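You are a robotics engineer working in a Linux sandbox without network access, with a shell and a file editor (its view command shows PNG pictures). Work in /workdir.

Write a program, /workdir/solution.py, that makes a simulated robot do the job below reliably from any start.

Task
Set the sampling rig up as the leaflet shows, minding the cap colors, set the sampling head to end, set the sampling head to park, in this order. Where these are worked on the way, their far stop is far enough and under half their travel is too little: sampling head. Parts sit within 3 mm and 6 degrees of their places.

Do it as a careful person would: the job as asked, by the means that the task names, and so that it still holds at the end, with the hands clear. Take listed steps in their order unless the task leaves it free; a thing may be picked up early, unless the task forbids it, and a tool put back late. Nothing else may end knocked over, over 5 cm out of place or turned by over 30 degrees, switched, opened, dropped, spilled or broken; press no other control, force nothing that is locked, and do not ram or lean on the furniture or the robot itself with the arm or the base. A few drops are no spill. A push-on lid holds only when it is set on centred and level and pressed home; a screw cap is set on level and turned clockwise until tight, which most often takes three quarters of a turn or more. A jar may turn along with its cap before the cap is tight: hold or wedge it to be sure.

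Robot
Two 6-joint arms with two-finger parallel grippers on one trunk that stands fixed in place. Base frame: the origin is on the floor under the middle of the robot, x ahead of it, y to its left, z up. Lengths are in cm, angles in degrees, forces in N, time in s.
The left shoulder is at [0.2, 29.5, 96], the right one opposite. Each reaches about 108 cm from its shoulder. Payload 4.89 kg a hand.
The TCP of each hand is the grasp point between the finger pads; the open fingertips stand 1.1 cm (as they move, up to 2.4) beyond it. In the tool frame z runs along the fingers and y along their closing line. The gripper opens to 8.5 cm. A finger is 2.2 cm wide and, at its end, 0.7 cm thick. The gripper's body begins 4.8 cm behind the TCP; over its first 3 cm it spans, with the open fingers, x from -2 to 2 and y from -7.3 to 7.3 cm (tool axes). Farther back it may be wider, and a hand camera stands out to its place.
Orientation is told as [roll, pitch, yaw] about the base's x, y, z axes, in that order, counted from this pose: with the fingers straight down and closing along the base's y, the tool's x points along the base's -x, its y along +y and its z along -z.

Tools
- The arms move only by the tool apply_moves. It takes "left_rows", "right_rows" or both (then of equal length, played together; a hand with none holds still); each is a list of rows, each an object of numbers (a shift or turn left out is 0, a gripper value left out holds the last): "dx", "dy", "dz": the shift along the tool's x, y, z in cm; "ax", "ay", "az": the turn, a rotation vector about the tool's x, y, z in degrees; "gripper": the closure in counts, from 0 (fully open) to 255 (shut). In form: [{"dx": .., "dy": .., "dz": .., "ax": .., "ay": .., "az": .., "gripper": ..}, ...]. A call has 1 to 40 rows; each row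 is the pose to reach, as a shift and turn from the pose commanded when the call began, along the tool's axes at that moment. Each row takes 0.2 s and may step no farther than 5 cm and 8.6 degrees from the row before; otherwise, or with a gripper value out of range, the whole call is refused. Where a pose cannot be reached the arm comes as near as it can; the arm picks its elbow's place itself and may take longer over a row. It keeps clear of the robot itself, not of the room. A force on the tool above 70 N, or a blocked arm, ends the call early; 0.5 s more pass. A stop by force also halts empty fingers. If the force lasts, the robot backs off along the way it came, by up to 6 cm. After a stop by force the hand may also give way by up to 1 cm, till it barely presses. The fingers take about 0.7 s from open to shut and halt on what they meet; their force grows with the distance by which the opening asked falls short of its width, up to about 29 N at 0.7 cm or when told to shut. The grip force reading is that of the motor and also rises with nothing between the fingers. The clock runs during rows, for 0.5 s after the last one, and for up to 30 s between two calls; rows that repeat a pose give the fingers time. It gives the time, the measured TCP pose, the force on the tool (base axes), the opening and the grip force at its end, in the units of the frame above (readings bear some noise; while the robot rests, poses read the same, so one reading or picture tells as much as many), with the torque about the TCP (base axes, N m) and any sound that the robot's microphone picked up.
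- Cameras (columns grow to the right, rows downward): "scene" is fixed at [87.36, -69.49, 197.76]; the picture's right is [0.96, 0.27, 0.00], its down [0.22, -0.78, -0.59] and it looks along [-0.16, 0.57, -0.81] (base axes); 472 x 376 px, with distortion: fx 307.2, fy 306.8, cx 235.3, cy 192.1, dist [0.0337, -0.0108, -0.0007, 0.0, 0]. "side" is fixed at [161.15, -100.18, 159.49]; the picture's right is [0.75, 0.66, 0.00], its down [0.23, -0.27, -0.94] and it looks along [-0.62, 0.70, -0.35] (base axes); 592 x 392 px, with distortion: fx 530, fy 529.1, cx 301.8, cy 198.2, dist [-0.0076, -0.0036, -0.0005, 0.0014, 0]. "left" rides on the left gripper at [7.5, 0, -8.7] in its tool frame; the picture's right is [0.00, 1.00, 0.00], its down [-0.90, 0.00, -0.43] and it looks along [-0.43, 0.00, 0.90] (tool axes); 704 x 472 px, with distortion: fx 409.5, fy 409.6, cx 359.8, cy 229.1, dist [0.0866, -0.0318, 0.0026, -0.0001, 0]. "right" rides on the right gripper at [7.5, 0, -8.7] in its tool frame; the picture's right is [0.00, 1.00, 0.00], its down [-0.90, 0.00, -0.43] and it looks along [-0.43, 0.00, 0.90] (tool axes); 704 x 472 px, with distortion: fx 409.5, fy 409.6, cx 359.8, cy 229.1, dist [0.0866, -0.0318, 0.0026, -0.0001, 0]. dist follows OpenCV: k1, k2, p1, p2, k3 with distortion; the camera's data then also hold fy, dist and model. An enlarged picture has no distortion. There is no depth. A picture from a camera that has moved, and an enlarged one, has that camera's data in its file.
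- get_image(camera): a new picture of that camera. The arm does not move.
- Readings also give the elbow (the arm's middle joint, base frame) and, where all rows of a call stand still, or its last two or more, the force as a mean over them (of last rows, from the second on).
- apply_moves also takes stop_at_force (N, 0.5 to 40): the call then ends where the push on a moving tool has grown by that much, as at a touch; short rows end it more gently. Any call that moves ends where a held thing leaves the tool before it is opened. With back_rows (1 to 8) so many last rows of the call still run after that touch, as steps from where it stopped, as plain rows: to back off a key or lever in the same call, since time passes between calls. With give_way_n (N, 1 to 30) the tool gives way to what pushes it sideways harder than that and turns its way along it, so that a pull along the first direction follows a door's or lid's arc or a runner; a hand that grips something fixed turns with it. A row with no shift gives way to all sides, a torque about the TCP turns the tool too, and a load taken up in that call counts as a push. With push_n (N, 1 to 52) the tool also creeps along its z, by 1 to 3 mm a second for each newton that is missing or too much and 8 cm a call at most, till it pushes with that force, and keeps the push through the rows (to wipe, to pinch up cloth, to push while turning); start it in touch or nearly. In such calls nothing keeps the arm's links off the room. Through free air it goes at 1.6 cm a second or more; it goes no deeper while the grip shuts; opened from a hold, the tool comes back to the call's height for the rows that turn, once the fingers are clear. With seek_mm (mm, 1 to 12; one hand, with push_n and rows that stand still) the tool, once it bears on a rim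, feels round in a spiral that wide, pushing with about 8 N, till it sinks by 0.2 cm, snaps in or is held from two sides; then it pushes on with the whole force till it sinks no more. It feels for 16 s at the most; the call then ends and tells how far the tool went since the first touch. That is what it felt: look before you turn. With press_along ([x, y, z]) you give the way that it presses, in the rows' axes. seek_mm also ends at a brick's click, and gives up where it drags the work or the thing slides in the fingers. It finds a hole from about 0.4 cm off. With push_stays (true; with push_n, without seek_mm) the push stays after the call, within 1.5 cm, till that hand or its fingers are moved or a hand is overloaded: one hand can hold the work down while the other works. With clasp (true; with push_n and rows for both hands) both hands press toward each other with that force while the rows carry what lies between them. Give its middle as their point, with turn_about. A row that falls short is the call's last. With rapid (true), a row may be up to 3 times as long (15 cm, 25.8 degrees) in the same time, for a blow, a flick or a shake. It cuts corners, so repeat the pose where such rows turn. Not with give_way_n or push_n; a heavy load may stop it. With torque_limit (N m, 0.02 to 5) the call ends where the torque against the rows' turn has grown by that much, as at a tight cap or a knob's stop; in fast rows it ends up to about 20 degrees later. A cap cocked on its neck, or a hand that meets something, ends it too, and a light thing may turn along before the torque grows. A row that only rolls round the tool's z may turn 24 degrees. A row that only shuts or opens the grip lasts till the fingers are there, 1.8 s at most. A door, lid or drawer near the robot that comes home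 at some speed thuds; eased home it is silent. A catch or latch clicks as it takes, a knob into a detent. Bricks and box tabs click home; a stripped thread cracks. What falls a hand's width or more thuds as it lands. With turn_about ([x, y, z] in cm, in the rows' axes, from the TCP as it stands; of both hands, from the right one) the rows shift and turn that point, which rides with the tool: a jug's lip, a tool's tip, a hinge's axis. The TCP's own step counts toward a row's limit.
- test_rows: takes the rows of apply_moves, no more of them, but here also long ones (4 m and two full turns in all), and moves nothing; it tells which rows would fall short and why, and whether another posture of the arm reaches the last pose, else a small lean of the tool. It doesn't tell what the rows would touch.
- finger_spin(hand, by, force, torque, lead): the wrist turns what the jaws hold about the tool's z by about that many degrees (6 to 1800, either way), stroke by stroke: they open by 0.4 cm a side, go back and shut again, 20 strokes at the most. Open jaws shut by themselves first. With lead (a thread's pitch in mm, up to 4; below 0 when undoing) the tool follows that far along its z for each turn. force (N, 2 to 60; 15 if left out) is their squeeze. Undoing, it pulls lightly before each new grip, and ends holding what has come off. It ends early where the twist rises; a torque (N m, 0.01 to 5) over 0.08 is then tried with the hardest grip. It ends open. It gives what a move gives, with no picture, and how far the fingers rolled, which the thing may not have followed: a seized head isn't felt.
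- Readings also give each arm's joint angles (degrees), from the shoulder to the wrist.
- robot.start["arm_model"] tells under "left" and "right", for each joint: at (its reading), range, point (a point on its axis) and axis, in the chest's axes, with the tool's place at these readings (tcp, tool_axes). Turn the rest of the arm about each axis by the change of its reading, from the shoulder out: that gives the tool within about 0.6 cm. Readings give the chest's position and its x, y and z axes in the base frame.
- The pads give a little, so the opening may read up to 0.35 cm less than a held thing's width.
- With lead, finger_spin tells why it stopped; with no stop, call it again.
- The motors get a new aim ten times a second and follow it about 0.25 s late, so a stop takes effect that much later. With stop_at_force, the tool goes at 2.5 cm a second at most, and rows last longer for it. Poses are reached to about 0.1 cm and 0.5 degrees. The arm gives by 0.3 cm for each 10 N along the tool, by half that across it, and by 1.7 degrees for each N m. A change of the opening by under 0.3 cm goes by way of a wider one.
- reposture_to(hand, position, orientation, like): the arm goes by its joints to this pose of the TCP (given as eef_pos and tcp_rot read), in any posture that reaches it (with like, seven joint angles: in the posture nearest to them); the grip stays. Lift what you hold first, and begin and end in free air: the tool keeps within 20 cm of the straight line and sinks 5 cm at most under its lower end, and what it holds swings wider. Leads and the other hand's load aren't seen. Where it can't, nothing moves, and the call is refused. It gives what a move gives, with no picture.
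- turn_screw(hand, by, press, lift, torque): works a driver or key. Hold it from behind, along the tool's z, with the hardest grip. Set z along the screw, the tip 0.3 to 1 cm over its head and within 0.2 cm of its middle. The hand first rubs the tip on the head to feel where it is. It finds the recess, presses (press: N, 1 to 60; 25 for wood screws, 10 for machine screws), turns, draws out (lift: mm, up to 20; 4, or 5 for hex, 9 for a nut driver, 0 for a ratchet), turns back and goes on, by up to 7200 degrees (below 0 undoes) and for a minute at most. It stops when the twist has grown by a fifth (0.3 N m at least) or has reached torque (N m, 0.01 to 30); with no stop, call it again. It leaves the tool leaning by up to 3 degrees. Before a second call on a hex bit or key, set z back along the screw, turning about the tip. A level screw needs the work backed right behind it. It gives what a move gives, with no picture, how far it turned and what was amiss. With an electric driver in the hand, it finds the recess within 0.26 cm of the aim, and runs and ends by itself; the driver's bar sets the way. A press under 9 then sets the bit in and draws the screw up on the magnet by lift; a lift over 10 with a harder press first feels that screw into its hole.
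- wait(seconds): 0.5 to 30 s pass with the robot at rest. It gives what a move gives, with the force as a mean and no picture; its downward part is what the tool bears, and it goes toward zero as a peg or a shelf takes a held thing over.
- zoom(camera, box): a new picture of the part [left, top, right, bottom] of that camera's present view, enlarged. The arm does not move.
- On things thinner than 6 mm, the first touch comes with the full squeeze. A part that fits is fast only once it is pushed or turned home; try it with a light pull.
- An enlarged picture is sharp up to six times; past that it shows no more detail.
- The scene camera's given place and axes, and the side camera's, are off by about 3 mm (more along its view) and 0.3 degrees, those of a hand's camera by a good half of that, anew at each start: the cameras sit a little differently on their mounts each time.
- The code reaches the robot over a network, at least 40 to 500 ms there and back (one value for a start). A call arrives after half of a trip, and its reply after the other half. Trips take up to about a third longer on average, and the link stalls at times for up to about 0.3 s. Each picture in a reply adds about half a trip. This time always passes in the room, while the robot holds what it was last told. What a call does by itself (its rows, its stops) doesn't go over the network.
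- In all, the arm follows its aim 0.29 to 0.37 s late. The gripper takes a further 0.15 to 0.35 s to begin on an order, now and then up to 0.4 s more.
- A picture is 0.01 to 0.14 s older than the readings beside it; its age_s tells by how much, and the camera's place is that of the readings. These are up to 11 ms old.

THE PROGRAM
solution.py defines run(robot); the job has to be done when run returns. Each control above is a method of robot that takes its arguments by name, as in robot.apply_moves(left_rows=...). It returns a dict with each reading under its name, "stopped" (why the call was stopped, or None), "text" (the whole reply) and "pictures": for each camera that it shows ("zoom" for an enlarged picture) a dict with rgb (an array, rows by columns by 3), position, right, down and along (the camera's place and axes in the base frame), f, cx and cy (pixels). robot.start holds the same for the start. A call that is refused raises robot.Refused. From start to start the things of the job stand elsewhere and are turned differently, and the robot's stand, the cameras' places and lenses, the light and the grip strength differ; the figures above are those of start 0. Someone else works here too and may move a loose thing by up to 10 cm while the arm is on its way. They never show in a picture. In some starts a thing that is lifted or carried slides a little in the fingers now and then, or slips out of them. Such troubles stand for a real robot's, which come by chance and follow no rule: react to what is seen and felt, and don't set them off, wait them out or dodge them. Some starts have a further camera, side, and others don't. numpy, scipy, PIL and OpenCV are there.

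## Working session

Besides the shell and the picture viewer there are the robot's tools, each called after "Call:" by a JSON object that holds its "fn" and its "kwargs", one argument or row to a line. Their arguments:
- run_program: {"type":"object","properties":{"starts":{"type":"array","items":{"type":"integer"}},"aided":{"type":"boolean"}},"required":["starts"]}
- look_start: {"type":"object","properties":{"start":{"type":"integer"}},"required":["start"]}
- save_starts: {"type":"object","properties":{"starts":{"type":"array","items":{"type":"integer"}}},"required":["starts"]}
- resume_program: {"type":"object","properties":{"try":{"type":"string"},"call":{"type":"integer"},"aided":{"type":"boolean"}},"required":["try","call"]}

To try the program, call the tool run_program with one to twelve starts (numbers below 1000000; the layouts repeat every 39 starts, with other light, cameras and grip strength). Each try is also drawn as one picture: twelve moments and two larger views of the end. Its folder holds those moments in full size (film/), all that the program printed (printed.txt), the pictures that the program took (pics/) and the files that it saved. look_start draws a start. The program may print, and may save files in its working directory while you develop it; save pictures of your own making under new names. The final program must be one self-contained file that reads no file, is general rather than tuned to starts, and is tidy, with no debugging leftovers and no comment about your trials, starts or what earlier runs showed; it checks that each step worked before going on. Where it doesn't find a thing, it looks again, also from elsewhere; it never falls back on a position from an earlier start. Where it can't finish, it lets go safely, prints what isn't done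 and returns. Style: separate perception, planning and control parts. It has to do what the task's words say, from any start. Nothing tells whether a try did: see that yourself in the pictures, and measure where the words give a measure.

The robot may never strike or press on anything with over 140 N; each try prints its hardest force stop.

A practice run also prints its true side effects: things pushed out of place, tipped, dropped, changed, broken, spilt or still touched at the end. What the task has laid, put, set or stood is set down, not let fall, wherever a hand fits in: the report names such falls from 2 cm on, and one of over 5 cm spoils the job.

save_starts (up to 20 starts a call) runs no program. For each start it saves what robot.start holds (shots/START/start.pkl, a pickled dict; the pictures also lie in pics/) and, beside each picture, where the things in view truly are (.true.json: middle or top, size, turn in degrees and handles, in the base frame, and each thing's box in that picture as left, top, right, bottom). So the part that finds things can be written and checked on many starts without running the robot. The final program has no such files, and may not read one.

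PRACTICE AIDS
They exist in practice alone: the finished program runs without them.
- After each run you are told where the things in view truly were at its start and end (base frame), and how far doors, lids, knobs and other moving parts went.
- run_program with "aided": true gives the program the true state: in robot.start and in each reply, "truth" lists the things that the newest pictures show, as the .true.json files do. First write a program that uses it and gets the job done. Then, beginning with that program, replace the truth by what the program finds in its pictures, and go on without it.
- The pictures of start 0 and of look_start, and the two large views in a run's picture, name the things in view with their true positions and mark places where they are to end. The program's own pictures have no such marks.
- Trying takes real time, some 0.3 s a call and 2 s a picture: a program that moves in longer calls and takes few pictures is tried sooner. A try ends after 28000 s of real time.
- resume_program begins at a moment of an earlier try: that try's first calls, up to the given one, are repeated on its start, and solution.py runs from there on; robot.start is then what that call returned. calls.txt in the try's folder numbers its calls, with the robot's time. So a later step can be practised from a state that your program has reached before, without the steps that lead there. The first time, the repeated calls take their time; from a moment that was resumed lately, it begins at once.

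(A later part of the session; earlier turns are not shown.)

```bash
cd /workdir; cat src/j_handler.py; cat dev/spy.py dev/shuffle.py
```

```text
from i_scout import *  # build: drop

# =====================================================================================
# Control: picking, seating and sliding
# =====================================================================================

NEEDLE_SEARCHES = ([(0, pivot) for pivot in (0, 3, -3, 6, -6, 9, -9)],  # shift along the closing line, turn about it
                   [(aside, pivot) for pivot in (0, 4, -4) for aside in (0, 0.45, -0.45)])


class Handler:
    """Carries out planned moves, checking each stage by sight and touch."""

    def __init__(self, cell, scout):
        self.cell, self.scout = cell, scout

    @property
    def world(self):
        return self.cell.world

    def holds(self, width):
        return width - 0.7 < self.cell.arm.gap < width + 0.35

    def let_go(self, opening, rise=0.0):
        """Opens the fingers and draws them back."""
        cell, arm = self.cell, self.cell.arm
        arm.set_gap(max(opening, arm.gap + 0.6), rise)
        cell.load = None
        arm.move(backed_off(arm.aim), 0.4)

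    def close_in(self, T, width, opening):
        """Comes to a tool pose by touch and shuts the fingers on something of this width."""
        arm = self.cell.arm
        arm.move(backed_off(T, 4.5), 0.3)
        if arm.feel([T], 6.0, 2.0) and np.linalg.norm(arm.T[:3, 3] - T[:3, 3]) > 0.2:
            problem = "the hand met something on its way in"
        else:
            arm.set_gap(0.0)
            if self.holds(width):
                return
            problem = f"the fingers shut to {arm.gap:.1f} cm instead of {width:.1f} cm"
        self.world.misses.append(T)
        self.let_go(opening)
        raise Trouble(problem)

    def pick_up(self, move):
        cell, part = self.cell, move.part
        arm, grasp = cell.use(move.side), inverse(part.T) @ move.pick
        cell.go(backed_off(move.pick), move.opening)
        if not self.scout.confirm(part):
            self.world.misses += [move.pick] * (part not in self.world.parts)
            raise Trouble("things are not as they were measured")
        self.close_in(part.T @ grasp, part.kind.width, move.opening)
        held = inverse(arm.T) @ part.T
        cell.load = part, centred(part.kind, held)
        part.seat, part.views = None, []
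        arm.move(shifted(arm.aim, lift_for(part) * UP), 0.25)

    def hover(self, seat, near):
        """Brings the part in hand over its seat. Returns the tool pose that seats it, near a given one; None if there is none."""
        cell = self.cell
        place = cell.planner.placing(cell.arm.side, *cell.load, seat, near)
        if place is not None:
            cell.go(shifted(place, (seat.depth + OVER_RIM) * UP))
        return place

    def line_up_by_sight(self, seat, place):
        """Yields tool poses that seat the part, each after a look at how it is held."""
        cell, attempts = self.cell, 0
        for _ in range(6):
            (part, held), place = cell.load, self.hover(seat, place)
            if place is None or attempts == 2:
                return
            self.scout.look_in_hand()
            ends = np.outer([0, part.kind.height], UP)
            if np.linalg.norm(apply(cell.load[1], ends) - apply(held, ends), axis=1).max() < 0.3:
                attempts += 1
                yield seating(seat.T, place, cell.load[1], part.kind)

    def line_up_by_touch(self, seat, near):
        """Yields a tool pose for each way in which the syringe may have pivoted: its hub hides the needle from the camera."""
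        cell = self.cell
        for guesses in NEEDLE_SEARCHES:
            part, held = cell.load
            hub = pose(apply(held, part.kind.sections[0].T[:3, 3]))
            for aside, pivot in guesses:
                cell.load = part, nudged(hub, [0, aside, 0, 0, pivot, 0]) @ inverse(hub) @ held
                place = self.hover(seat, near)
                if place is not None:
                    yield place
            cell.load = part, held
            self.scout.look_in_hand()

    def lower(self, seat, place):
        """Lowers the part in hand till it bears, and works it in if it catches. Tells whether it is then in."""
        arm = self.cell.arm

        def left():
            return arm.T[2, 3] - place[2, 3]

        arm.move(shifted(place, (seat.depth + OVER_RIM - 0.2) * UP), 0.3)
        if not arm.feel([shifted(place, -1.0 * UP)], 3.0, 0.6 if seat.depth < 4 else 1.0):
            return False
        if not seat.depth:
            return left() < OVER_RIM - 0.25
        for way in (dict(push_n=7.0, give_way_n=1.5), dict(push_n=8.0, seek_mm=4.0)):
            if left() < 0.27 or left() > min(seat.depth + 0.7, 7.5):
                break
            arm.press_down(2 if "seek_mm" in way else 5 + int(left() / 0.32), **way)
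        return left() < np.clip(0.45 * seat.depth, 0.35, 1.5)

    def release(self, seat):
        """Lets go of the part in hand at a seat."""
        part = self.cell.carried()
        part.T, part.seat = frame_along(seat.T[:3, 3], seat.T[:3, 2], part.T[:3, 0]), seat.name
        self.let_go(part.kind.width + PLAY + 0.1, 0.12)
        self.scout.picture(part.middle)

    def put_down(self, seat, place):
        cell, arm = self.cell, self.cell.arm
        line_up = self.line_up_by_touch if seat.depth == HUB_HEIGHT else self.line_up_by_sight
        for place in line_up(seat, place):
            if self.lower(seat, place):
                return self.release(seat)
            arm.move(shifted(arm.aim, (place[2, 3] + seat.depth + OVER_RIM - arm.aim[2, 3]) * UP), 0.25)
        self.world.misses.append(place)
        raise Trouble(f"the {cell.carried().kind.name} does not go in")

    def has_slipped_out(self):
        """Tells whether the part has left the hand; if so, it is to be looked for below."""
        cell, part = self.cell, self.cell.carried()
        cell.arm.set_gap(0.0)
        if self.holds(part.kind.width):
            return False
        cell.load = None
        part.T = shifted(part.T, (self.world.level_under(part.middle) + 1 - part.middle[2]) * UP)
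        self.scout.lose(part)
        cell.arm.set_gap(part.kind.width + 1.5)
        return True

    def set_down_as_held(self):
        """Lowers the part in hand onto the nearest free place as it is, till it touches, and lets go."""
        cell, part = self.cell, self.cell.carried()
        for seat in cell.planner.resting_places(part, part.T[:3, :3], part.middle, 8):
            place = seat.T @ inverse(cell.load[1])
            if cell.go_to_any([(cell.arm.side, shifted(place, 2 * UP))]):
                if cell.arm.feel([shifted(place, -2 * UP)], 3.0, 0.8):
                    return self.release(seat)
        raise Trouble(f"there is no free place for the {part.kind.name}")

    def empty_hand(self):
        """After trouble: sets down whatever is still in the hand, properly if that can be done."""
        cell = self.cell
        for attempt in range(5):
            try:
                if cell.load is None or self.has_slipped_out():
                    return
                part, held = cell.carried(), cell.load[1]
                stops = cell.planner.passing_places(part, part.middle)[attempt:] if attempt < 3 else []
                places = ((stop, cell.planner.placing(cell.arm.side, part, held, stop, cell.arm.T)) for stop in stops)
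                stop, place = next(((stop, place) for stop, place in places if place is not None), (None, None))
                return self.put_down(stop, place) if stop else self.set_down_as_held()
            except Trouble as trouble:
                print(f"Setting down again: {trouble}.")
        raise Trouble("the part in hand could not be set down")

    def carry_out(self, move):
        self.pick_up(move)
        self.put_down(move.seat, move.place)
        if move.seat.T[2, 3] + move.seat.depth > self.world.head[2, 3] - 1:
            self.scout.find_head()

    def draw_head(self, goal):
        """Takes the head by its knob as far toward an end of the rail as one grip can, feeling for the stop."""
        cell, world = self.cell, self.world
        way = np.sign(goal - HEAD_TRAVEL / 2)
        plan = cell.planner.slide(goal + 0.6 * way)
        if plan is None:
            raise Trouble("the knob cannot be reached")
        side, grip, opening, reach = plan
        arm, start, along = cell.use(side), world.travel, -world.stage[:3, 1]
        cell.go(backed_off(grip), opening)
        self.close_in(grip, KNOB_KIND.width, opening)
        grip = arm.aim
        try:
            if way * (reach - start) > 2.5:
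                arm.feel([shifted(grip, (reach - start - 2 * way) * along)], 12.0, 2.5)
            arm.feel([shifted(grip, (reach - start) * along)], 5.0, 0.6)
        finally:
            self.scout.note_travel(float(np.clip(start + dot(arm.T[:3, 3] - grip[:3, 3], along), 0, HEAD_TRAVEL)))
            self.let_go(opening)

    def slide_to(self, goal):
        """Slides the head to its stop at one end of the rail, and sees that it is there."""
        for _ in range(6):
            try:
                self.draw_head(goal)
            except Trouble as trouble:
                print(f"Sliding again: {trouble}.")
            self.scout.find_head()
            if abs(self.world.travel - goal) < 0.3:
                return
        raise Trouble("the head does not reach its stop")
from k_job import *  # build: drop
import os, pickle, time, traceback
LIMIT, began = globals().get('LIMIT', 3300), time.time()
_run = run
np.set_printoptions(precision=2, suppress=True, linewidth=200)


def run(robot):
    log, notes, state = [], [], dict(job=None, t=0, n=0)

    def say(*a):
        notes.append(f"[{state['n']} {state['t']:.0f}s] " + " ".join(str(x) for x in a))
        open("notes.txt", "a").write(notes[-1] + "\n")

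    class Spy:
        Refused, start = robot.Refused, robot.start

        def __getattr__(self, name):
            def call(**kw):
                if time.time() - began > LIMIT or os.path.exists("/workdir/STOP"):
                    raise RuntimeError("out of practice time")
                r = getattr(robot, name)(**kw)
                state["n"] += 1
                state["t"] = r.get("t", state["t"])
                state["truth"] = r.get("truth", [])
                job = state["job"]
                cell = job.cell
                if name in ("zoom", "get_image"):
                    pic = dict(list(r["pictures"].values())[0])
                    rgb = pic.pop("rgb")
                    pic["png"] = cv2.imencode(".png", rgb, [cv2.IMWRITE_PNG_COMPRESSION, 1])[1]
                    w, arm = cell.world, cell.arms[kw["camera"]]
                    import sys
                    f, names = sys._getframe(), []
                    while f:
                        names.append(f.f_code.co_name)
                        f = f.f_back
                    tag = next((n for n in names[2:] if n not in ("picture",)), "")
                    log.append(dict(n=state["n"], tag=tag, side=arm.side, pic=pic, truth=r.get("truth", []), gap=arm.gap, tool=arm.T, mount=arm.mount_error,
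                                    world=w and (w.stage, w.board, w.travel, [(p.kind.name, p.T, p.seat) for p in w.parts]),
                                    load=cell.load and (cell.load[0].kind.name, cell.load[1])))
                else:
                    side = "left" if "left_rows" in kw else "right" if "right_rows" in kw else cell.arm.side
                    log.append(dict(n=state["n"], tag=name, side=side, opts={k: v for k, v in kw.items() if "rows" not in k}, rows=len(kw.get(side + "_rows", [])),
                                    reply={k: v for k, v in r.items() if k not in ("pictures",) and not k.startswith(OTHER[side])}))
                    if r["stopped"] and not kw.get("stop_at_force") and not kw.get("seek_mm"):
                        say("STOPPED", r["stopped"])
                return r
            return call

    def true_of(part, T=None):
        words = {"rinse vial": "rinse", "cream cup": "cream", "orange cup": "orange", "block": "five-well", "syringe": "syringe"}
        word = words.get(part.kind.name, part.kind.name.split()[0] + "-capped scr")
        T = part.T if T is None else T
        middle = apply(T, part.kind.middle)
        c = [t for t in state.get("truth", []) if word in t["name"]]
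        if not c:
            return ""
        t = min(c, key=lambda t: np.linalg.norm(middle - t["centre"]))
        return f"err {middle - t['centre']} tilt {angle_between(T[:3, 2], UP):.1f}/{t['tilt']}"

    Spy.say, Spy.true_of = staticmethod(say), staticmethod(true_of)

    def wrap_(cls, name, after):
        f = getattr(cls, name)

        def g(self, *a, **k):
            try:
                r = f(self, *a, **k)
            except Trouble as e:
                if not isinstance(e, NoWay) or name != "go":
                    say(name, "raised", e)
                raise
            text = after(self, r, *a)
            if text is not None:
                say(name, text)
            return r
        setattr(cls, name, g)

    def tl(T):
        return round(angle_between(T[:3, 2], -UP))
    init = Job.__init__

    def init2(self, r):
        init(self, r)
        state["job"] = self
    Job.__init__ = init2
    wrap_(Scout, "calibrate", lambda s, r, *a: f"{s.world.stage[:3, 3]} {azimuth_of(s.world.stage[:3, 0]):.2f} {s.cell.usable}")
    wrap_(Scout, "find_head", lambda s, r: f"{s.world.travel:.2f}")
    wrap_(Scout, "search", lambda s, r, v, *a: f"{len(v)} views, missing {s.missing()}")
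    wrap_(Scout, "lose", lambda s, r, p: f"{p.kind.name} {p.middle} {true_of(p)}")
    wrap_(Scout, "study", lambda s, r, p: None if r else f"{p.kind.name} {r} {true_of(p)}")
    wrap_(Scout, "confirm", lambda s, r, p: f"{p.kind.name} {r} {true_of(p)}")
    wrap_(Scout, "look_in_hand", lambda s, r: f"gap {s.cell.arm.gap} {true_of(s.cell.load[0], s.cell.arm.T @ s.cell.load[1])}")
    wrap_(Scout, "inspect", lambda s, r, ps: "; ".join(f"{p.kind.name} {p.seat} {true_of(p)}" for p in ps))
    wrap_(Planner, "next_move", lambda s, m, p, *a: f"{p.kind.name} " + (f"[{m.part.kind.name}] {m.side} tilts {tl(m.pick)}/{tl(m.place)} to {m.seat.name} cost {m.cost:.1f} open {m.opening:.1f}" if m else "none"))
    wrap_(Planner, "slide", lambda s, m, *a: f"{m and (m[0], tl(m[1]), m[2:])}")
    wrap_(Handler, "close_in", lambda s, r, T, *a: f"gap {s.cell.arm.gap} off {s.cell.arm.T[:3, 3] - T[:3, 3]} F {s.cell.arm.force}")
    wrap_(Handler, "lower", lambda s, r, seat, T: f"{r} off {s.cell.arm.T[:3, 3] - T[:3, 3]} F {s.cell.arm.force}")
    wrap_(Handler, "release", lambda s, r, seat: f"{seat.name}")
    wrap_(Arm, "press_down", lambda s, r, *a: f"{s.T[:3, 3]} F {s.force}")
    for name in ("put_down", "hover", "pick_up", "slide_to", "empty_hand", "draw_head"):
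        wrap_(Handler, name, lambda *a: None)
    import builtins
    globals()["print"] = lambda *a: (say("PRINT", *a), builtins.print(*a) if str(a[0])[:4] in ("Done", "Stop", "Whil") or str(a[0])[0].isdigit() else None)
    try:
        _run(Spy())
    except Exception:
        builtins.print("".join(traceback.format_exc().splitlines(True)[-1 if "practice time" in traceback.format_exc() else -8:]))
        notes.append(traceback.format_exc())
    pickle.dump(log, open("log.pkl", "wb"))
    open("notes.txt", "w").write("\n".join(notes) + "\n")
    print(state["n"], "calls", sum("pic" in e for e in log), "pictures", round(time.process_time()), "s cpu", round(time.time() - began), "s real")
from k_job import *  # build: drop
ORDER = globals().get("ORDER", ["orange cup", "cream cup", "block", "white vial", "orange cup", "cream cup", "rinse vial", "block",
         "orange cup!", "cream cup!", "vial", "block", "vial"])
LOOKS, THEN_JOB = globals().get("LOOKS", 7), globals().get("THEN_JOB", False)
_prepare, _openness = Job.prepare, openness


def shuffle(job):
    global openness
    _prepare(job)
    if not THEN_JOB:
        openness = lambda *a: 0.0
    rng = np.random.default_rng(int(abs(job.world.stage[0, 3]) * 1e5))
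    cell, scout, world = job.cell, job.scout, job.world
    for name in ORDER:
        flip, name = name.endswith("!"), name.strip("!")
        name = f"{rng.choice(CAP_COLOURS)} vial" if name == "vial" else name
        try:
            scout.find_missing()
            options = [p for p in world.parts if p.kind.name == name]
            if not options:
                continue
            part = options[rng.integers(len(options))]
            if not scout.study(part):
                continue
            planner, move = cell.planner, None
            picks = planner.docks(part.kind, part.T, lift_for(part), [part])
            for _ in range(10):
                yaw = rng.uniform(0, 360)
                R = turn(yaw * UP) if name == "block" else turn([180, 0, 0]) if flip else frame_along(0 * UP, heading(yaw))[:3, :3]
                poses, room = world.free_places(part, R)
                for k in rng.permutation(len(poses))[:2]:
                    m = planner.join(part, Seat(poses[k]), picks, planner.docks(part.kind, poses[k], 4.0, [part]))
                    if m and m.cost < 9 and not move:
                        move = m
                if move:
                    break
            if move:
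                job.handler.carry_out(move)
                if not scout.study(part):
                    continue
            views, part.faint = [], True
            for _ in range(LOOKS):
                axis = UP if rng.random() < 0.5 or name == "block" else unit(part.T[:3, 2] * rng.choice([1, 1, -1]) + 0.5 * UP)
                tilt = rng.uniform(10, 62) if axis is UP else rng.uniform(0, 40)
                if scout.face(part.middle + circle(1, 0.5, count=4), rng.uniform(19, 36), tilt, views[-3:], without=[part], axis=axis):
                    views.append(scout.picture(part.middle))
        except Trouble as trouble:
            print(f"Trying again: {trouble}.")
            job.handler.empty_hand()
    if not THEN_JOB:
        raise Trouble("shuffled")
    print("Shuffled")
    world.parts, scout.likely, scout.lost_at, world.misses = [Part(UNSURVEYED, world.board)], [], [], []
    cell.park()
    scout.find_missing()


Job.prepare = shuffle
```

```bash
cd /workdir; for r in runs/021*; do echo "== $r"; grep -n -B2 -A3 "lose block" $r/notes.txt | cut -c1-190 | head -24; done
```

```text
== runs/021_start117
18-[168 507s] search 12 views, missing ['cream cup']
19-[195 590s] search 12 views, missing ['cream cup']
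20:[202 616s] lose block [ 65.73 -26.64  92.66] err [0.03 0.06 0.06] tilt 0.0/0
21-[202 616s] confirm block False err [0.03 0.06 0.06] tilt 0.0/0
22-[202 616s] pick_up raised things are not as they were measured
23-[202 616s] PRINT Trying again: things are not as they were measured.
--
47-[350 1079s] lower True off [ 0.11 -0.01  0.02] F [0.5 0.  1.3]
48-[353 1084s] release None
49:[360 1113s] lose block [ 65.73 -26.62  92.66] err [0.03 0.08 0.06] tilt 0.0/0
50-[360 1113s] confirm block False err [0.03 0.08 0.06] tilt 0.0/0
51-[360 1113s] pick_up raised things are not as they were measured
52-[360 1113s] PRINT Trying again: things are not as they were measured.
== runs/021_start118
36-[296 873s] lower True off [0.04 0.07 0.06] F [ 1.1 -0.1  0.3]
37-[299 878s] release None
38:[325 957s] lose block [ 53.93 -15.61  92.64] err [-0.07 -0.01  0.04] tilt 0.0/0
39-[325 957s] confirm block False err [-0.07 -0.01  0.04] tilt 0.0/0
40-[325 957s] pick_up raised things are not as they were measured
41-[325 957s] PRINT Trying again: things are not as they were measured.
--
46-[397 1196s] lower True off [0.08 0.04 0.02] F [0.2 0.6 0.6]
47-[400 1200s] release None
48:[428 1293s] lose block [ 54.07 -15.55  92.64] err [0.07 0.05 0.04] tilt 0.0/0
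49-[428 1293s] confirm block False err [0.07 0.05 0.04] tilt 0.0/0
50-[428 1293s] pick_up raised things are not as they were measured
51-[428 1293s] PRINT Trying again: things are not as they were measured.
== runs/021_start120
58-[598 1444s] search 12 views, missing ['cream cup']
59-[622 1494s] search 12 views, missing ['cream cup']
60:[629 1518s] lose block [ 65.61 -26.49  92.55] err [-0.09  0.01 -0.05] tilt 0.0/0
61-[629 1518s] confirm block False err [-0.09  0.01 -0.05] tilt 0.0/0
62-[629 1518s] pick_up raised things are not as they were measured
63-[629 1518s] PRINT Trying again: things are not as they were measured.
--
85-[934 2192s] search 12 views, missing ['cream cup']
86-[958 2241s] search 12 views, missing ['cream cup']
87:[964 2259s] lose block [ 65.65 -26.5   92.55] err [-0.05 -0.   -0.05] tilt 0.0/0
88-[964 2259s] confirm block False err [-0.05 -0.   -0.05] tilt 0.0/0
89-[964 2259s] pick_up raised things are not as they were measured
90-[964 2259s] PRINT Trying again: things are not as they were measured.
== runs/021_start122
19-[193 526s] search 12 views, missing ['cream cup']
20-[219 599s] search 12 views, missing ['cream cup']
21:[226 622s] lose block [ 60.66 -16.7   92.61] err [-0.04 -0.    0.01] tilt 0.0/0
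22-[226 622s] confirm block False err [-0.04 -0.    0.01] tilt 0.0/0
23-[226 622s] pick_up raised things are not as they were measured
24-[226 622s] PRINT Trying again: things are not as they were measured.
== runs/021_start126
11-[106 292s] pick_up raised the fingers shut to 0.0 cm instead of 3.2 cm
12-[106 292s] PRINT Trying again: the fingers shut to 0.0 cm instead of 3.2 cm.
13:[112 309s] lose block [ 61.84 -16.38  92.62] err [-0.06  0.02  0.02] tilt 0.0/0
14-[112 309s] confirm block False err [-0.06  0.02  0.02] tilt 0.0/0
15-[112 309s] pick_up raised things are not as they were measured
16-[112 309s] PRINT Trying again: things are not as they were measured.
--
61-[479 1257s] search 12 views, missing ['white vial']
62-[503 1310s] search 12 views, missing ['white vial']
63:[510 1334s] lose block [ 61.86 -16.37  92.62] err [-0.04  0.03  0.02] tilt 0.0/0
64-[510 1334s] confirm block False err [-0.04  0.03  0.02] tilt 0.0/0
65-[510 1334s] pick_up raised things are not as they were measured
66-[510 1334s] PRINT Trying again: things are not as they were measured.
== runs/021_start131
== runs/021_start135
== runs/021_start147
2-[37 93s] find_head 0.00
3-[54 126s] search 6 views, missing []
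4:[58 146s] lose block [ 75.28 -31.11  92.3 ] err [-0.02 -0.01 -0.  ] tilt 7.2/9
5-[61 157s] confirm orange cup True err [ 0.09 -0.05  0.03] tilt 0.0/0
6-[64 165s] close_in gap 3.21 off [ 0.05  0.01 -0.03] F [-0.12  0.16  0.29]
7-[68 177s] look_in_hand gap 3.21 err [-0.   -0.07 -0.07] tilt 89.9/90
--
55-[622 1471s] search 12 views, missing ['cream cup']
56-[646 1526s] search 12 views, missing ['cream cup']
57:[653 1544s] lose block [ 77.08 -29.99  92.03] err [ 0.08 -0.09  0.03] tilt 0.0/0
58-[653 1544s] confirm block False err [ 0.08 -0.09  0.03] tilt 0.0/0
59-[653 1544s] pick_up raised things are not as they were measured
60-[653 1544s] PRINT Trying again: things are not as they were measured.
```

```bash
cd /workdir; cat dev/lg.py dev/label2.py; cat dev/train.py
```

```text
import sys,os,glob,pickle; sys.path[:0]=['/workdir/src','/workdir/dev']
os.environ['OPENBLAS_NUM_THREADS']='1'
from g_moves import *
np.set_printoptions(precision=2,suppress=True,linewidth=200)
def rd(run):
    d=glob.glob(f'/workdir/runs/{run}*')[0] if not os.path.isdir(str(run)) else run
    return {e['n']:e for e in pickle.load(open(d+'/log.pkl','rb'))}
def view_of(e):
    p=dict(e['pic']); p['rgb']=cv2.imdecode(p['png'],1); v=View(p,e['side'],e['gap']); v.T=nudged(v.reported,e['mount']); return v
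def world_at(e):
    s,b,t,P=e['world']; return World(s,b,t,[Part(KINDS[k],T,seat) for k,T,seat in P if k in KINDS])
PAL=np.array([(0,0,0),(255,0,0),(255,255,0),(0,255,0),(0,80,255),(255,255,255),(0,255,255),(90,0,140),(170,120,255),(255,230,170),(255,120,0),(255,0,255),(150,150,150),(0,120,120),(120,255,120),(255,150,150),(120,120,0),(255,255,120),(120,60,0)],np.uint8)
def draw(v,solids,img=None,col=(0,255,0)):
    img=v.rgb.copy() if img is None else img
    for s in solids:
        c=s.corners()
        if ((c-v.eye)@v.T[:3,2]).min()<1: continue
        h=cv2.convexHull(np.round(v.project(c)*8).astype(np.int32)); cv2.polylines(img,[h],True,col,1,cv2.LINE_AA,3)
    return img
def lab(v,focus):
    label(v,focus); return cv2.resize(PAL[v.labels.argmax(0)],tuple(v.size),interpolation=cv2.INTER_NEAREST)
def sheet(imgs,cols,name='v/a.png',scale=1.):
    h,w=imgs[0].shape[:2]; imgs=[cv2.resize(i,(int(w*scale),int(h*scale)),interpolation=cv2.INTER_AREA) for i in imgs]
    imgs+=[0*imgs[0]]*(-len(imgs)%cols)
    cv2.imwrite('/workdir/'+name,np.vstack([np.hstack(imgs[k:k+cols]) for k in range(0,len(imgs),cols)])[...,::-1])
def tag(img,t):
    img=np.ascontiguousarray(img); cv2.putText(img,str(t),(5,24),0,0.8,(255,255,0),2); return img
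if __name__=='__main__':
    L=rd(sys.argv[1]); mode=sys.argv[2]; ns=[]
    for a in sys.argv[3:]:
        ns+=list(range(int(a.split('-')[0]),int(a.split('-')[-1])+1))
    ns=[n for n in ns if n in L]
    if mode=='m':
        for n in ns:
            e=L[n]; s=e['side']
            if 'reply' in e:
                r=e['reply']; print(n,e['tag'],s[0],e['rows'],e['opts'],r['t'],r[s+'_eef_pos'],r[s+'_tcp_rot'],'F',r[s+'_wrist_force'],r[s+'_wrist_torque'],'g',r[s+'_finger_gap'],r[s+'_grasp_force'],(r['stopped'] or '')[:60],{k:v for k,v in r.items() if 'mean' in k} or '')
            else: print(n,'pic',e['tag'])
    elif mode=='t':
        for n in ns: print(n,L[n].get('reply',{}).get('text'))
    else:
        out=[]
        for n in ns:
            e=L[n]
            if 'pic' not in e: continue
            v=view_of(e); w=world_at(e)
            if e['load']:
                p=Part(KINDS[e['load'][0]],e['tool']@e['load'][1]); w.parts=[p]
            out.append(tag(draw(v,w.loose()) if 'o' in mode else v.rgb.copy(),n))
            if 'l' in mode:
                d=v.T[:3,2]; focus=v.eye+d*(v.eye[2]-93)/max(-d[2],.3) if not e['load'] else p.middle
                out.append(lab(v,focus))
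        sheet(out,2 if len(out)<=4 else 4 if 'l' in mode else 3,scale=1 if len(out)<=4 else .55 if 'l' in mode else .66)
"""Labels the pictures of spy logs."""
from lg import *
import label as LB
from label import render,scene_solids,items_of,IGN
R0={int(f.split('start')[1].split('.')[0])%39:f[:-6] for f in glob.glob('/workdir/data/*.parts')}
def kind_of(n):
    if 'five-well' in n: return 'block'
    if 'screening' in n: return n.split('-')[0]+' vial'
    for w,k in (('rinse','rinse vial'),('cream','cream cup'),('orange w','orange cup'),('sampling syr','syringe')):
        if w in n: return k
def tiltof(T): return angle_between(T[:3,2],UP)
def mid(k,T): return apply(T,KINDS[k].middle)
def true_state(e,static,d,stage,later=()):
    """poses of the parts (calibrated frame), unknown spheres, travel"""
    parts,unk,travel=[],[],None
    w=[(k,T) for k,T,_ in e['world'][3]]
    for t in e['truth']:
        if t['name']=='sampling head': travel=t['now']
        k=kind_of(t['name'])
        if not k: continue
        c=np.array(t['centre'])+d; T=None
        if e['load'] and e['load'][0]==k:
            N=e['tool']@e['load'][1]
            if np.linalg.norm(mid(k,N)-c)<3:
                if np.linalg.norm(mid(k,N)-c)<.2 and abs(tiltof(N)-t['tilt'])<1.6: parts.append((k,shifted(N,.4*(c-mid(k,N))),True))
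                else: unk.append((c,np.linalg.norm(t['size'])/2+.2))
                continue
        near=lambda L,tol:[T for kk,T in L if kk==k and np.linalg.norm(mid(k,T)-c)<tol and abs(tiltof(T)-t['tilt'])<2.5]
        if near(static,.2) and (k!='block' or abs(wrap(2*(azimuth_of(near(static,.2)[0][:3,1])-t['yaw'])))<4): T=near(static,.2)[0]
        elif t['tilt']<=1:
            yaw=t['yaw']-90
            if k=='block' and abs(wrap(2*(yaw-azimuth_of(stage[:3,0]))))<2.2: yaw=azimuth_of(stage[:3,0])
            T=pose(c-KINDS[k].middle,turn(yaw*UP)); own=near(w+list(later),.13)
            if own and k!='block': T=shifted(T,.5*(mid(k,own[0])-c))
        elif k!='block' and near(w+list(later),.2): T=near(w+list(later),.2)[0]
        if T is None: unk.append((c,np.linalg.norm(t['size'])/2+.2))
        else: parts.append((k,T,False))
    return parts,unk,travel
def frames(run):
    L=rd(run); i=int(run.split('start')[1])%39; E=[e for e in L.values() if 'pic' in e and e['world'] and e['truth'] and e['tag'] not in('calibrate','read_leaflet')]
    if not E: return
    cal=pickle.load(open(R0[i]+'.cal','rb')); e0=cal['stage'][:3,3]-cal['true_stage'][:3,3]
    stage=E[-1]['world'][0]; d=stage[:3,3]-cal['true_stage'][:3,3]
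    static=[(k,shifted(T,d-e0)) for k,T in pickle.load(open(R0[i]+'.parts','rb'))]; board=shifted(cal['true_board'],d)
    for j,e in enumerate(E):
        later=[(k,T) for f in E[j+1:j+4] for k,T,_ in f['world'][3]]
        parts,unk,travel=true_state(e,static,d,stage,later)
        yield e,parts,unk,stage,board,(e['world'][2] if travel is None else travel),d
def labelled(e,parts,unk,stage,board,travel):
    v=view_of(e)
    items=items_of([p[:2] for p in parts])+[(box('plug',(13.3,14.5),(-13.7,-10.9),(0,.65)).carried(board),CLASSES.index('plug'))]+[(s,0) for s in scene_solids(stage,board,travel)]
    return v,render(v,items,unk)
if __name__=='__main__':
    ims=[]; seen_states={}
    for run in sys.argv[1:]:
        for f in glob.glob(f'/workdir/data/set/{run}_*'): os.remove(f)
        count=0; eyes=[]
        for e,parts,unk,stage,board,travel,d in frames(run):
            state=tuple(np.round([mid(k,T) for k,T,_ in sorted(parts,key=lambda p:p[0])]).ravel()); eye=e['tool']
            if any(s==state and np.linalg.norm(T-eye)<2 for s,T in eyes): continue
            eyes.append((state,eye))
            v,lab=labelled(e,parts,unk,stage,board,travel)
            if ((lab>0)&(lab<IGN)).sum()<1500 and e['n']%3: continue
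            held=[v.scale_at(mid(k,T)) for k,T,h in parts if h]
            seen=[v.scale_at(mid(k,T)) for k,T,h in parts if v.inside(v.project(mid(k,T))) and (mid(k,T)-v.eye)@v.T[:3,2]>5]
            LB.save(f"{run}_{'h' if held else 'n'}{e['n']}",v,lab,held[0] if held else np.median(seen) if seen else v.f/30); count+=1
        print(run,count,flush=True)
import os
os.environ['OPENBLAS_NUM_THREADS']='1'
import sys,glob,time,pickle,ctypes,numpy as np,cv2,multiprocessing as mp
cv2.setNumThreads(0)
lib=ctypes.CDLL(glob.glob(os.path.dirname(np.__file__)+'/../numpy.libs/libscipy_openblas*')[0]); G=lib.scipy_cblas_sgemm64_
i64,f32,vp=ctypes.c_int64,ctypes.c_float,ctypes.c_void_p
G.argtypes=[ctypes.c_int]*3+[i64]*3+[f32,vp,i64,vp,i64,f32,vp,i64]; G.restype=None
F=np.float32; NC=19
def gemm(ta,M,N,K,a,lda,b,ldb,beta,c,ldc): G(101,112 if ta else 111,111,M,N,K,1.,a,lda,b,ldb,beta,c,ldc)
# activations: (B,H+2,W+2,C) with zero border
def zb(y): y[:,0]=0;y[:,-1]=0;y[:,:,0]=0;y[:,:,-1]=0; return y
CH=384
def conv(x,w,y):  # y += conv(x)
    B,H,W,C=x.shape; D=w.shape[-1]; n0=W+1; n1=B*H*W-W-1; X,Y,Wp=x.ctypes.data,y.ctypes.data,w.ctypes.data
    for s in range(n0,n1,3*CH):
        e=min(s+3*CH,n1)
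        for p in range(3):
            M=(e-s-p+2)//3
            if M<=0: continue
            for dy in range(3): gemm(0,M,D,3*C,X+4*C*(s+p+(dy-1)*W-1),3*C,Wp+4*dy*3*C*D,D,1.,Y+4*D*(s+p),3*D)
    return zb(y)
def convw(x,g):
    B,H,W,C=x.shape; D=g.shape[-1]; n0=W+1; n1=B*H*W-W-1; dw=np.zeros((3,3,C,D),F); X,Y,Wp=x.ctypes.data,g.ctypes.data,dw.ctypes.data
    for s in range(n0,n1,3*CH):
        e=min(s+3*CH,n1)
        for p in range(3):
            M=(e-s-p+2)//3
            if M<=0: continue
            for dy in range(3): gemm(1,3*C,D,M,X+4*C*(s+p+(dy-1)*W-1),3*C,Y+4*D*(s+p),3*D,1.,Wp+4*dy*3*C*D,D)
    return dw
def pad(x):
    B,H,W,C=x.shape; y=np.empty((B,H+2,W+2,C),F); y[:,1:-1,1:-1]=x; return zb(y)
def s2d(x):
    B,H,W,C=x.shape; return x.reshape(B,H//2,2,W//2,2*C).transpose(0,1,3,2,4).reshape(B,H//2,W//2,4*C)
def d2s(x):
    B,H,W,C=x.shape; return x.reshape(B,H,W,2,C//2).transpose(0,1,3,2,4).reshape(B,2*H,2*W,C//4)
def mm(x,w): return (x.reshape(-1,x.shape[-1])@w).reshape(x.shape[:-1]+(w.shape[-1],))
def tm(x,g): return x.reshape(-1,x.shape[-1]).T@g.reshape(-1,g.shape[-1])
def csum(g): g=g.reshape(-1,g.shape[-1]); return np.ones(len(g),F)@g
# layers: down = fold 2x2 + 1x1; conv = 3x3; up = 1x1 + unfold + skip
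LAYERS=[('down',3,16),('conv',16,16),('down',16,32),('conv',32,32),('down',32,32),('conv',32,32),('down',32,32),('conv',32,32),('conv',32,32),
        ('up',32,32),('conv',32,32),('up',32,32),('conv',32,32),('up',32,16),('conv',16,32),('out',32,NC)]
def init(rng):
    P=[]
    for k,a,b in LAYERS:
        if k=='down': w=rng.normal(0,(2/(4*a))**.5,(4*a,b))
        elif k=='conv': w=rng.normal(0,((.5 if a==b else 2)/(9*a))**.5,(3,3,a,b))
        elif k=='up': w=np.tile(rng.normal(0,(.5/a)**.5,(a,b)),(1,4))
        else: w=rng.normal(0,.02,(a,b))
        bb=np.zeros(w.shape[-1])
        if k=='out': bb[0]=3
        P+=[w.astype(F),bb.astype(F)]
    return P
def forward(P,x):
    x=pad(x); T=[]; skips=[]
    for i,(k,a,b) in enumerate(LAYERS):
        w,bb=P[2*i],P[2*i+1]
        if k=='down':
            skips.append(x); u=s2d(x[:,1:-1,1:-1]); y=mm(u,w); y+=bb; y=pad(np.maximum(y,0,out=y)); T.append((u,y))
        elif k=='conv':
            y=x+bb if a==b else np.broadcast_to(bb,x.shape[:3]+(b,)).copy(); conv(x,w,y); np.maximum(y,0,out=y); T.append((x,y))
        elif k=='up':
            u=np.ascontiguousarray(x[:,1:-1,1:-1]); y=mm(u,w); y+=bb; y=pad(d2s(y)); y+=skips.pop(); T.append((u,y))
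        else:
            u=x; y=(w.T@u.reshape(-1,a).T+bb[:,None]); T.append((u,y))
        x=y
    return x,T
def backward(P,T,g):
    D=[None]*len(P); sk=[]
    for i in range(len(LAYERS)-1,-1,-1):
        k,a,b=LAYERS[i]; w=P[2*i]; u,y=T[i]
        if k=='out': D[2*i]=(g@u.reshape(-1,a)).T; D[2*i+1]=g.sum(1); g=(g.T@w.T).reshape(u.shape)
        elif k=='conv':
            g*=y>0; D[2*i]=convw(u,g); D[2*i+1]=csum(g)
            g=conv(g,np.ascontiguousarray(w[::-1,::-1].transpose(0,1,3,2)),g.copy() if a==b else np.zeros(u.shape,F))
        elif k=='up':
            sk.append(g); h=s2d(g[:,1:-1,1:-1]); D[2*i]=tm(u,h); D[2*i+1]=csum(h); g=pad(mm(h,w.T))
        else:
            g*=y>0; h=np.ascontiguousarray(g[:,1:-1,1:-1]); D[2*i]=tm(u,h); D[2*i+1]=csum(h)
            if i: g=pad(d2s(mm(h,w.T))); g+=sk.pop()
    return D
def norm(rgb,ref): return (np.sqrt(rgb/ref)-.7)*4
def ref_of(rgb): return float(np.percentile(rgb[::4,::4],85))+10
def load_set(files):
    mem=np.lib.format.open_memmap('/workdir/data/mem.npy','w+','u1',(len(files),474,704,4)); meta=[]; rng=np.random.default_rng(0)
    for i,f in enumerate(files):
        im=cv2.imread(f,cv2.IMREAD_UNCHANGED); h,w=min(im.shape[0],474),min(im.shape[1],704); mem[i,:h,:w]=im[:h,:w]; mem[i,h:,:,3]=255; mem[i,:,w:,3]=255
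        lab=mem[i,:,:,3]; pts={}
        for c in np.unique(lab):
            if 0<c<255:
                p=np.argwhere(lab==c)
                if len(p)>25: pts[int(c)]=p[rng.integers(len(p),size=24)][:,::-1].astype('i2')
        meta.append((float(f[:-4].split('_')[-1]),ref_of(im[...,:3]),pts))
    mem.flush(); return mem,meta
S=128
WEIGHT=np.array([0,1,1,1,1,1.8,3,1.5,2,1.5,.8,.5,2.2,1.3,1.8,1,1.1,.2,.2])
def crop(mem,meta,by,rng,hard):
    u=rng.random()
    if u<.12: i=rng.integers(len(meta)); c=rng.random(2)*[704,472]
    elif u>.88:
        i=by['held'][rng.integers(len(by['held']))]; c=np.array([358,rng.uniform(200,400)])+rng.normal(0,22,2)
    elif u<.27 and hard: i,c=hard[rng.integers(len(hard))]; c=c+rng.normal(0,10,2)
    else:
        k=rng.choice(NC,p=by['p']); i=by[k][rng.integers(len(by[k]))]; c=meta[i][2][k][rng.integers(24)]+rng.normal(0,14,2)
    sc,ref,_=meta[i]; s=np.exp(rng.normal(0,.22)); s=np.clip(s,9/sc,29/sc); s=min(s,1.5)
    a=rng.random()*2*np.pi; A=np.array([[np.cos(a),-np.sin(a)],[np.sin(a),np.cos(a)]])@np.diag([1 if rng.random()<.5 else -1,np.exp(rng.normal(0,.05))])/s
    r=int(S*.75/s)+3; c=np.clip(c,[30,30],[674,442]); x0,y0=max(int(c[0])-r,0),max(int(c[1])-r,0); src=np.array(mem[i,y0:int(c[1])+r,x0:int(c[0])+r])
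    M=np.c_[A,c-[x0,y0]-A@[S/2,S/2]]; rgb=np.ascontiguousarray(src[...,:3])
    if s<.8: rgb=cv2.GaussianBlur(rgb,(0,0),.4/s)
    x=cv2.warpAffine(rgb,M,(S,S),flags=cv2.INTER_LINEAR|cv2.WARP_INVERSE_MAP,borderMode=cv2.BORDER_REPLICATE).astype(F)
    y=cv2.warpAffine(np.ascontiguousarray(src[...,3]),M,(S,S),flags=cv2.INTER_NEAREST|cv2.WARP_INVERSE_MAP,borderValue=255)
    u=rng.random()
    if u<.25: x=cv2.GaussianBlur(x,(0,0),rng.uniform(.4,1.1))
    elif u<.55: x+=(x-cv2.GaussianBlur(x,(0,0),.8))*F(rng.uniform(0,1.5))
    sat=np.exp(rng.normal(0,.13)); g=np.exp(rng.normal(0,.055,3)+rng.normal(0,.035)*np.array([1,0,-1]))*np.exp(rng.normal(0,.17))
    x=cv2.transform(x,(np.diag(g)@(sat*np.eye(3)+(1-sat)/3)/ref).astype(F))
    if rng.random()<.6: n=np.empty_like(x); cv2.randn(n,(0,0,0),(rng.uniform(0,.02),)*3); x+=n
    x=cv2.pow(np.clip(x,1e-3,255/ref*rng.uniform(1,1.2),out=x),.5*np.exp(rng.normal(0,.1)))
    return (x-F(.7))*F(4),y,(i,M,x0,y0)
def grad(P,mem,meta,by,rng,B,hard):
    X,Y,I=zip(*[crop(mem,meta,by,rng,hard) for _ in range(B)]); X=np.array(X); Y=np.array(Y)
    z,T=forward(P,X); h=S//2
    z-=z.max(0); np.exp(z,out=z); z/=z.sum(0)
    Yp=np.full((B,h+2,h+2,4),255,'u1'); Yp[:,1:-1,1:-1]=s2d(Y[...,None]); Yp=Yp.reshape(-1,4)
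    ok=np.flatnonzero(Yp.view('u4')[:,0]&0x80808080==0); L=Yp[ok].astype(np.intp); N=z.shape[1]
    fg=L.any(1); w=np.zeros(N,F); w[ok]=1/(B*h*h)
    zf=z.reshape(-1); idx=L*N+ok[:,None]; p=zf[idx]; nll=-np.log(p+1e-6).mean(1); loss=nll.sum()/(B*h*h)
    bad=np.zeros(N,F); bad[ok]=(nll>1.5)&~fg; bad=bad.reshape(B,h+2,h+2)
    for b in range(B):
        m=cv2.erode(bad[b],np.ones((3,3),'u1'))
        if m.sum()>3:
            q=np.argwhere(m>0); q=q[rng.integers(len(q))][::-1]*2-2; i,M,x0,y0=I[b]; hard.append((i,M@[*q,1]+[x0,y0])); del hard[:-400]
    for j in range(4): zf[idx[:,j]]-=.25
    z*=w
    return backward(P,T,z),loss
def ortho(g):
    x=g/(np.linalg.norm(g)+1e-9); t=x.shape[0]>x.shape[1]
    if t: x=x.T
    for _ in range(5): a=x@x.T; x=3.4445*x+(-4.775*a+2.0315*a@a)@x
    return x.T if t else x
def worker(rank,P,mem,meta,by,buf,bar,steps,lr0,out):
    rng=np.random.default_rng(rank+int(time.time())); sizes=np.cumsum([0]+[p.size for p in P]); sh=np.frombuffer(buf,F).reshape(2,2,-1)
    m=[np.zeros_like(p) for p in P]; v=[np.zeros_like(p) for p in P]; t0=time.time(); acc=[]; hard=[]
    for t in range(1,steps+1):
        tot=0
        for _ in range(3):
            D,loss=grad(P,mem,meta,by,rng,2,hard); tot=tot+np.concatenate([d.ravel() for d in D]); acc.append(loss)
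        sh[t%2,rank]=tot/3; bar.wait(); g=(sh[t%2,0]+sh[t%2,1])/2; n=np.linalg.norm(g); g*=min(1,1.5/n)
        lr=lr0*min(t/100,1,(1-t/steps)/.7+.01)
        for i,p in enumerate(P):
            d=g[sizes[i]:sizes[i+1]].reshape(p.shape); m[i]=.93*m[i]+.07*d
            if i%2==0 and 0<i<len(P)-2:
                u=(.93*m[i]+.07*d).reshape(-1,p.shape[-1]); p*=1-lr*.03; p-=F(lr*.2*max(u.shape)**.5)*ortho(u).reshape(p.shape)
            else: v[i]=.99*v[i]+.01*d*d; p-=F(lr)*m[i]/(1-.93**t)/(np.sqrt(v[i]/(1-.99**t))+1e-8)
        if rank==0 and (t%500==0 or t==50 or t==steps):
            print(t,round(time.time()-t0),round(float(np.mean(acc)),4),flush=True); acc=[]; pickle.dump(P,open(out,'wb'))
if __name__=='__main__':
    steps,lr,out=int(sys.argv[1]),float(sys.argv[2]),sys.argv[3]
    P=pickle.load(open(sys.argv[4],'rb')) if len(sys.argv)>4 else init(np.random.default_rng(0)); print(sum(p.size for p in P),'weights')
    files=sorted(glob.glob('/workdir/data/set/*.png')); held=[f for f in files if '_h' in f]; rest=[f for f in files if '_h' not in f]
    share=np.array([.3 if '/012_' in f or '/016_' in f else 4. if os.path.basename(f)[:3]>'016' and os.path.basename(f)[:3].isdigit() else 1. for f in rest]); keep=np.argsort(np.random.default_rng().random(len(rest))**(1/share))[::-1][:2300-len(held)]
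    files=held+[rest[k] for k in keep]; mem,meta=load_set(files)
    by={k:[i for i,m in enumerate(meta) if k in m[2]] for k in range(NC)}; p=WEIGHT*[len(by[k])>0 for k in range(NC)]; by['p']=p/p.sum(); by['held']=list(range(len(held)))
    buf=mp.RawArray('f',4*sum(p.size for p in P)); bar=mp.Barrier(2)
    ps=[mp.Process(target=worker,args=(r,P,mem,meta,by,buf,bar,steps,lr,out)) for r in range(2)]
    [p.start() for p in ps]; [p.join() for p in ps]
```

```bash
cd /workdir; python3 dev/lg.py 021_start117 ol 196-202; python3 dev/lg.py 021_start117 m 196-202 | cut -c1-150
```

```text
196 apply_moves r 9 {} 596.0 [66.64, -26.66, 108.92] [-0.2, 1.5, -0.2] F [-0.9, 0.3, -0.5] [0.01, -0.01, 0.01] g 4.01 0.0  
197 pic study
198 apply_moves r 11 {} 600.7 [67.26, -19.84, 107.43] [-21.5, -16.0, -44.7] F [-0.5, -0.7, 0.0] [-0.04, 0.02, 0.02] g 4.01 0.0  
199 pic study
200 apply_moves r 22 {} 608.9 [27.87, -73.2, 134.11] [0.0, -0.3, -55.0] F [-0.6, 0.3, 0.2] [0.01, -0.01, 0.02] g 4.01 0.0  
201 apply_moves l 31 {} 616.2 [65.69, -18.57, 98.96] [0.0, -45.0, -90.1] F [-1.1, 0.0, -0.6] [0.01, -0.01, 0.01] g 5.12 0.1  
202 pic confirm
```

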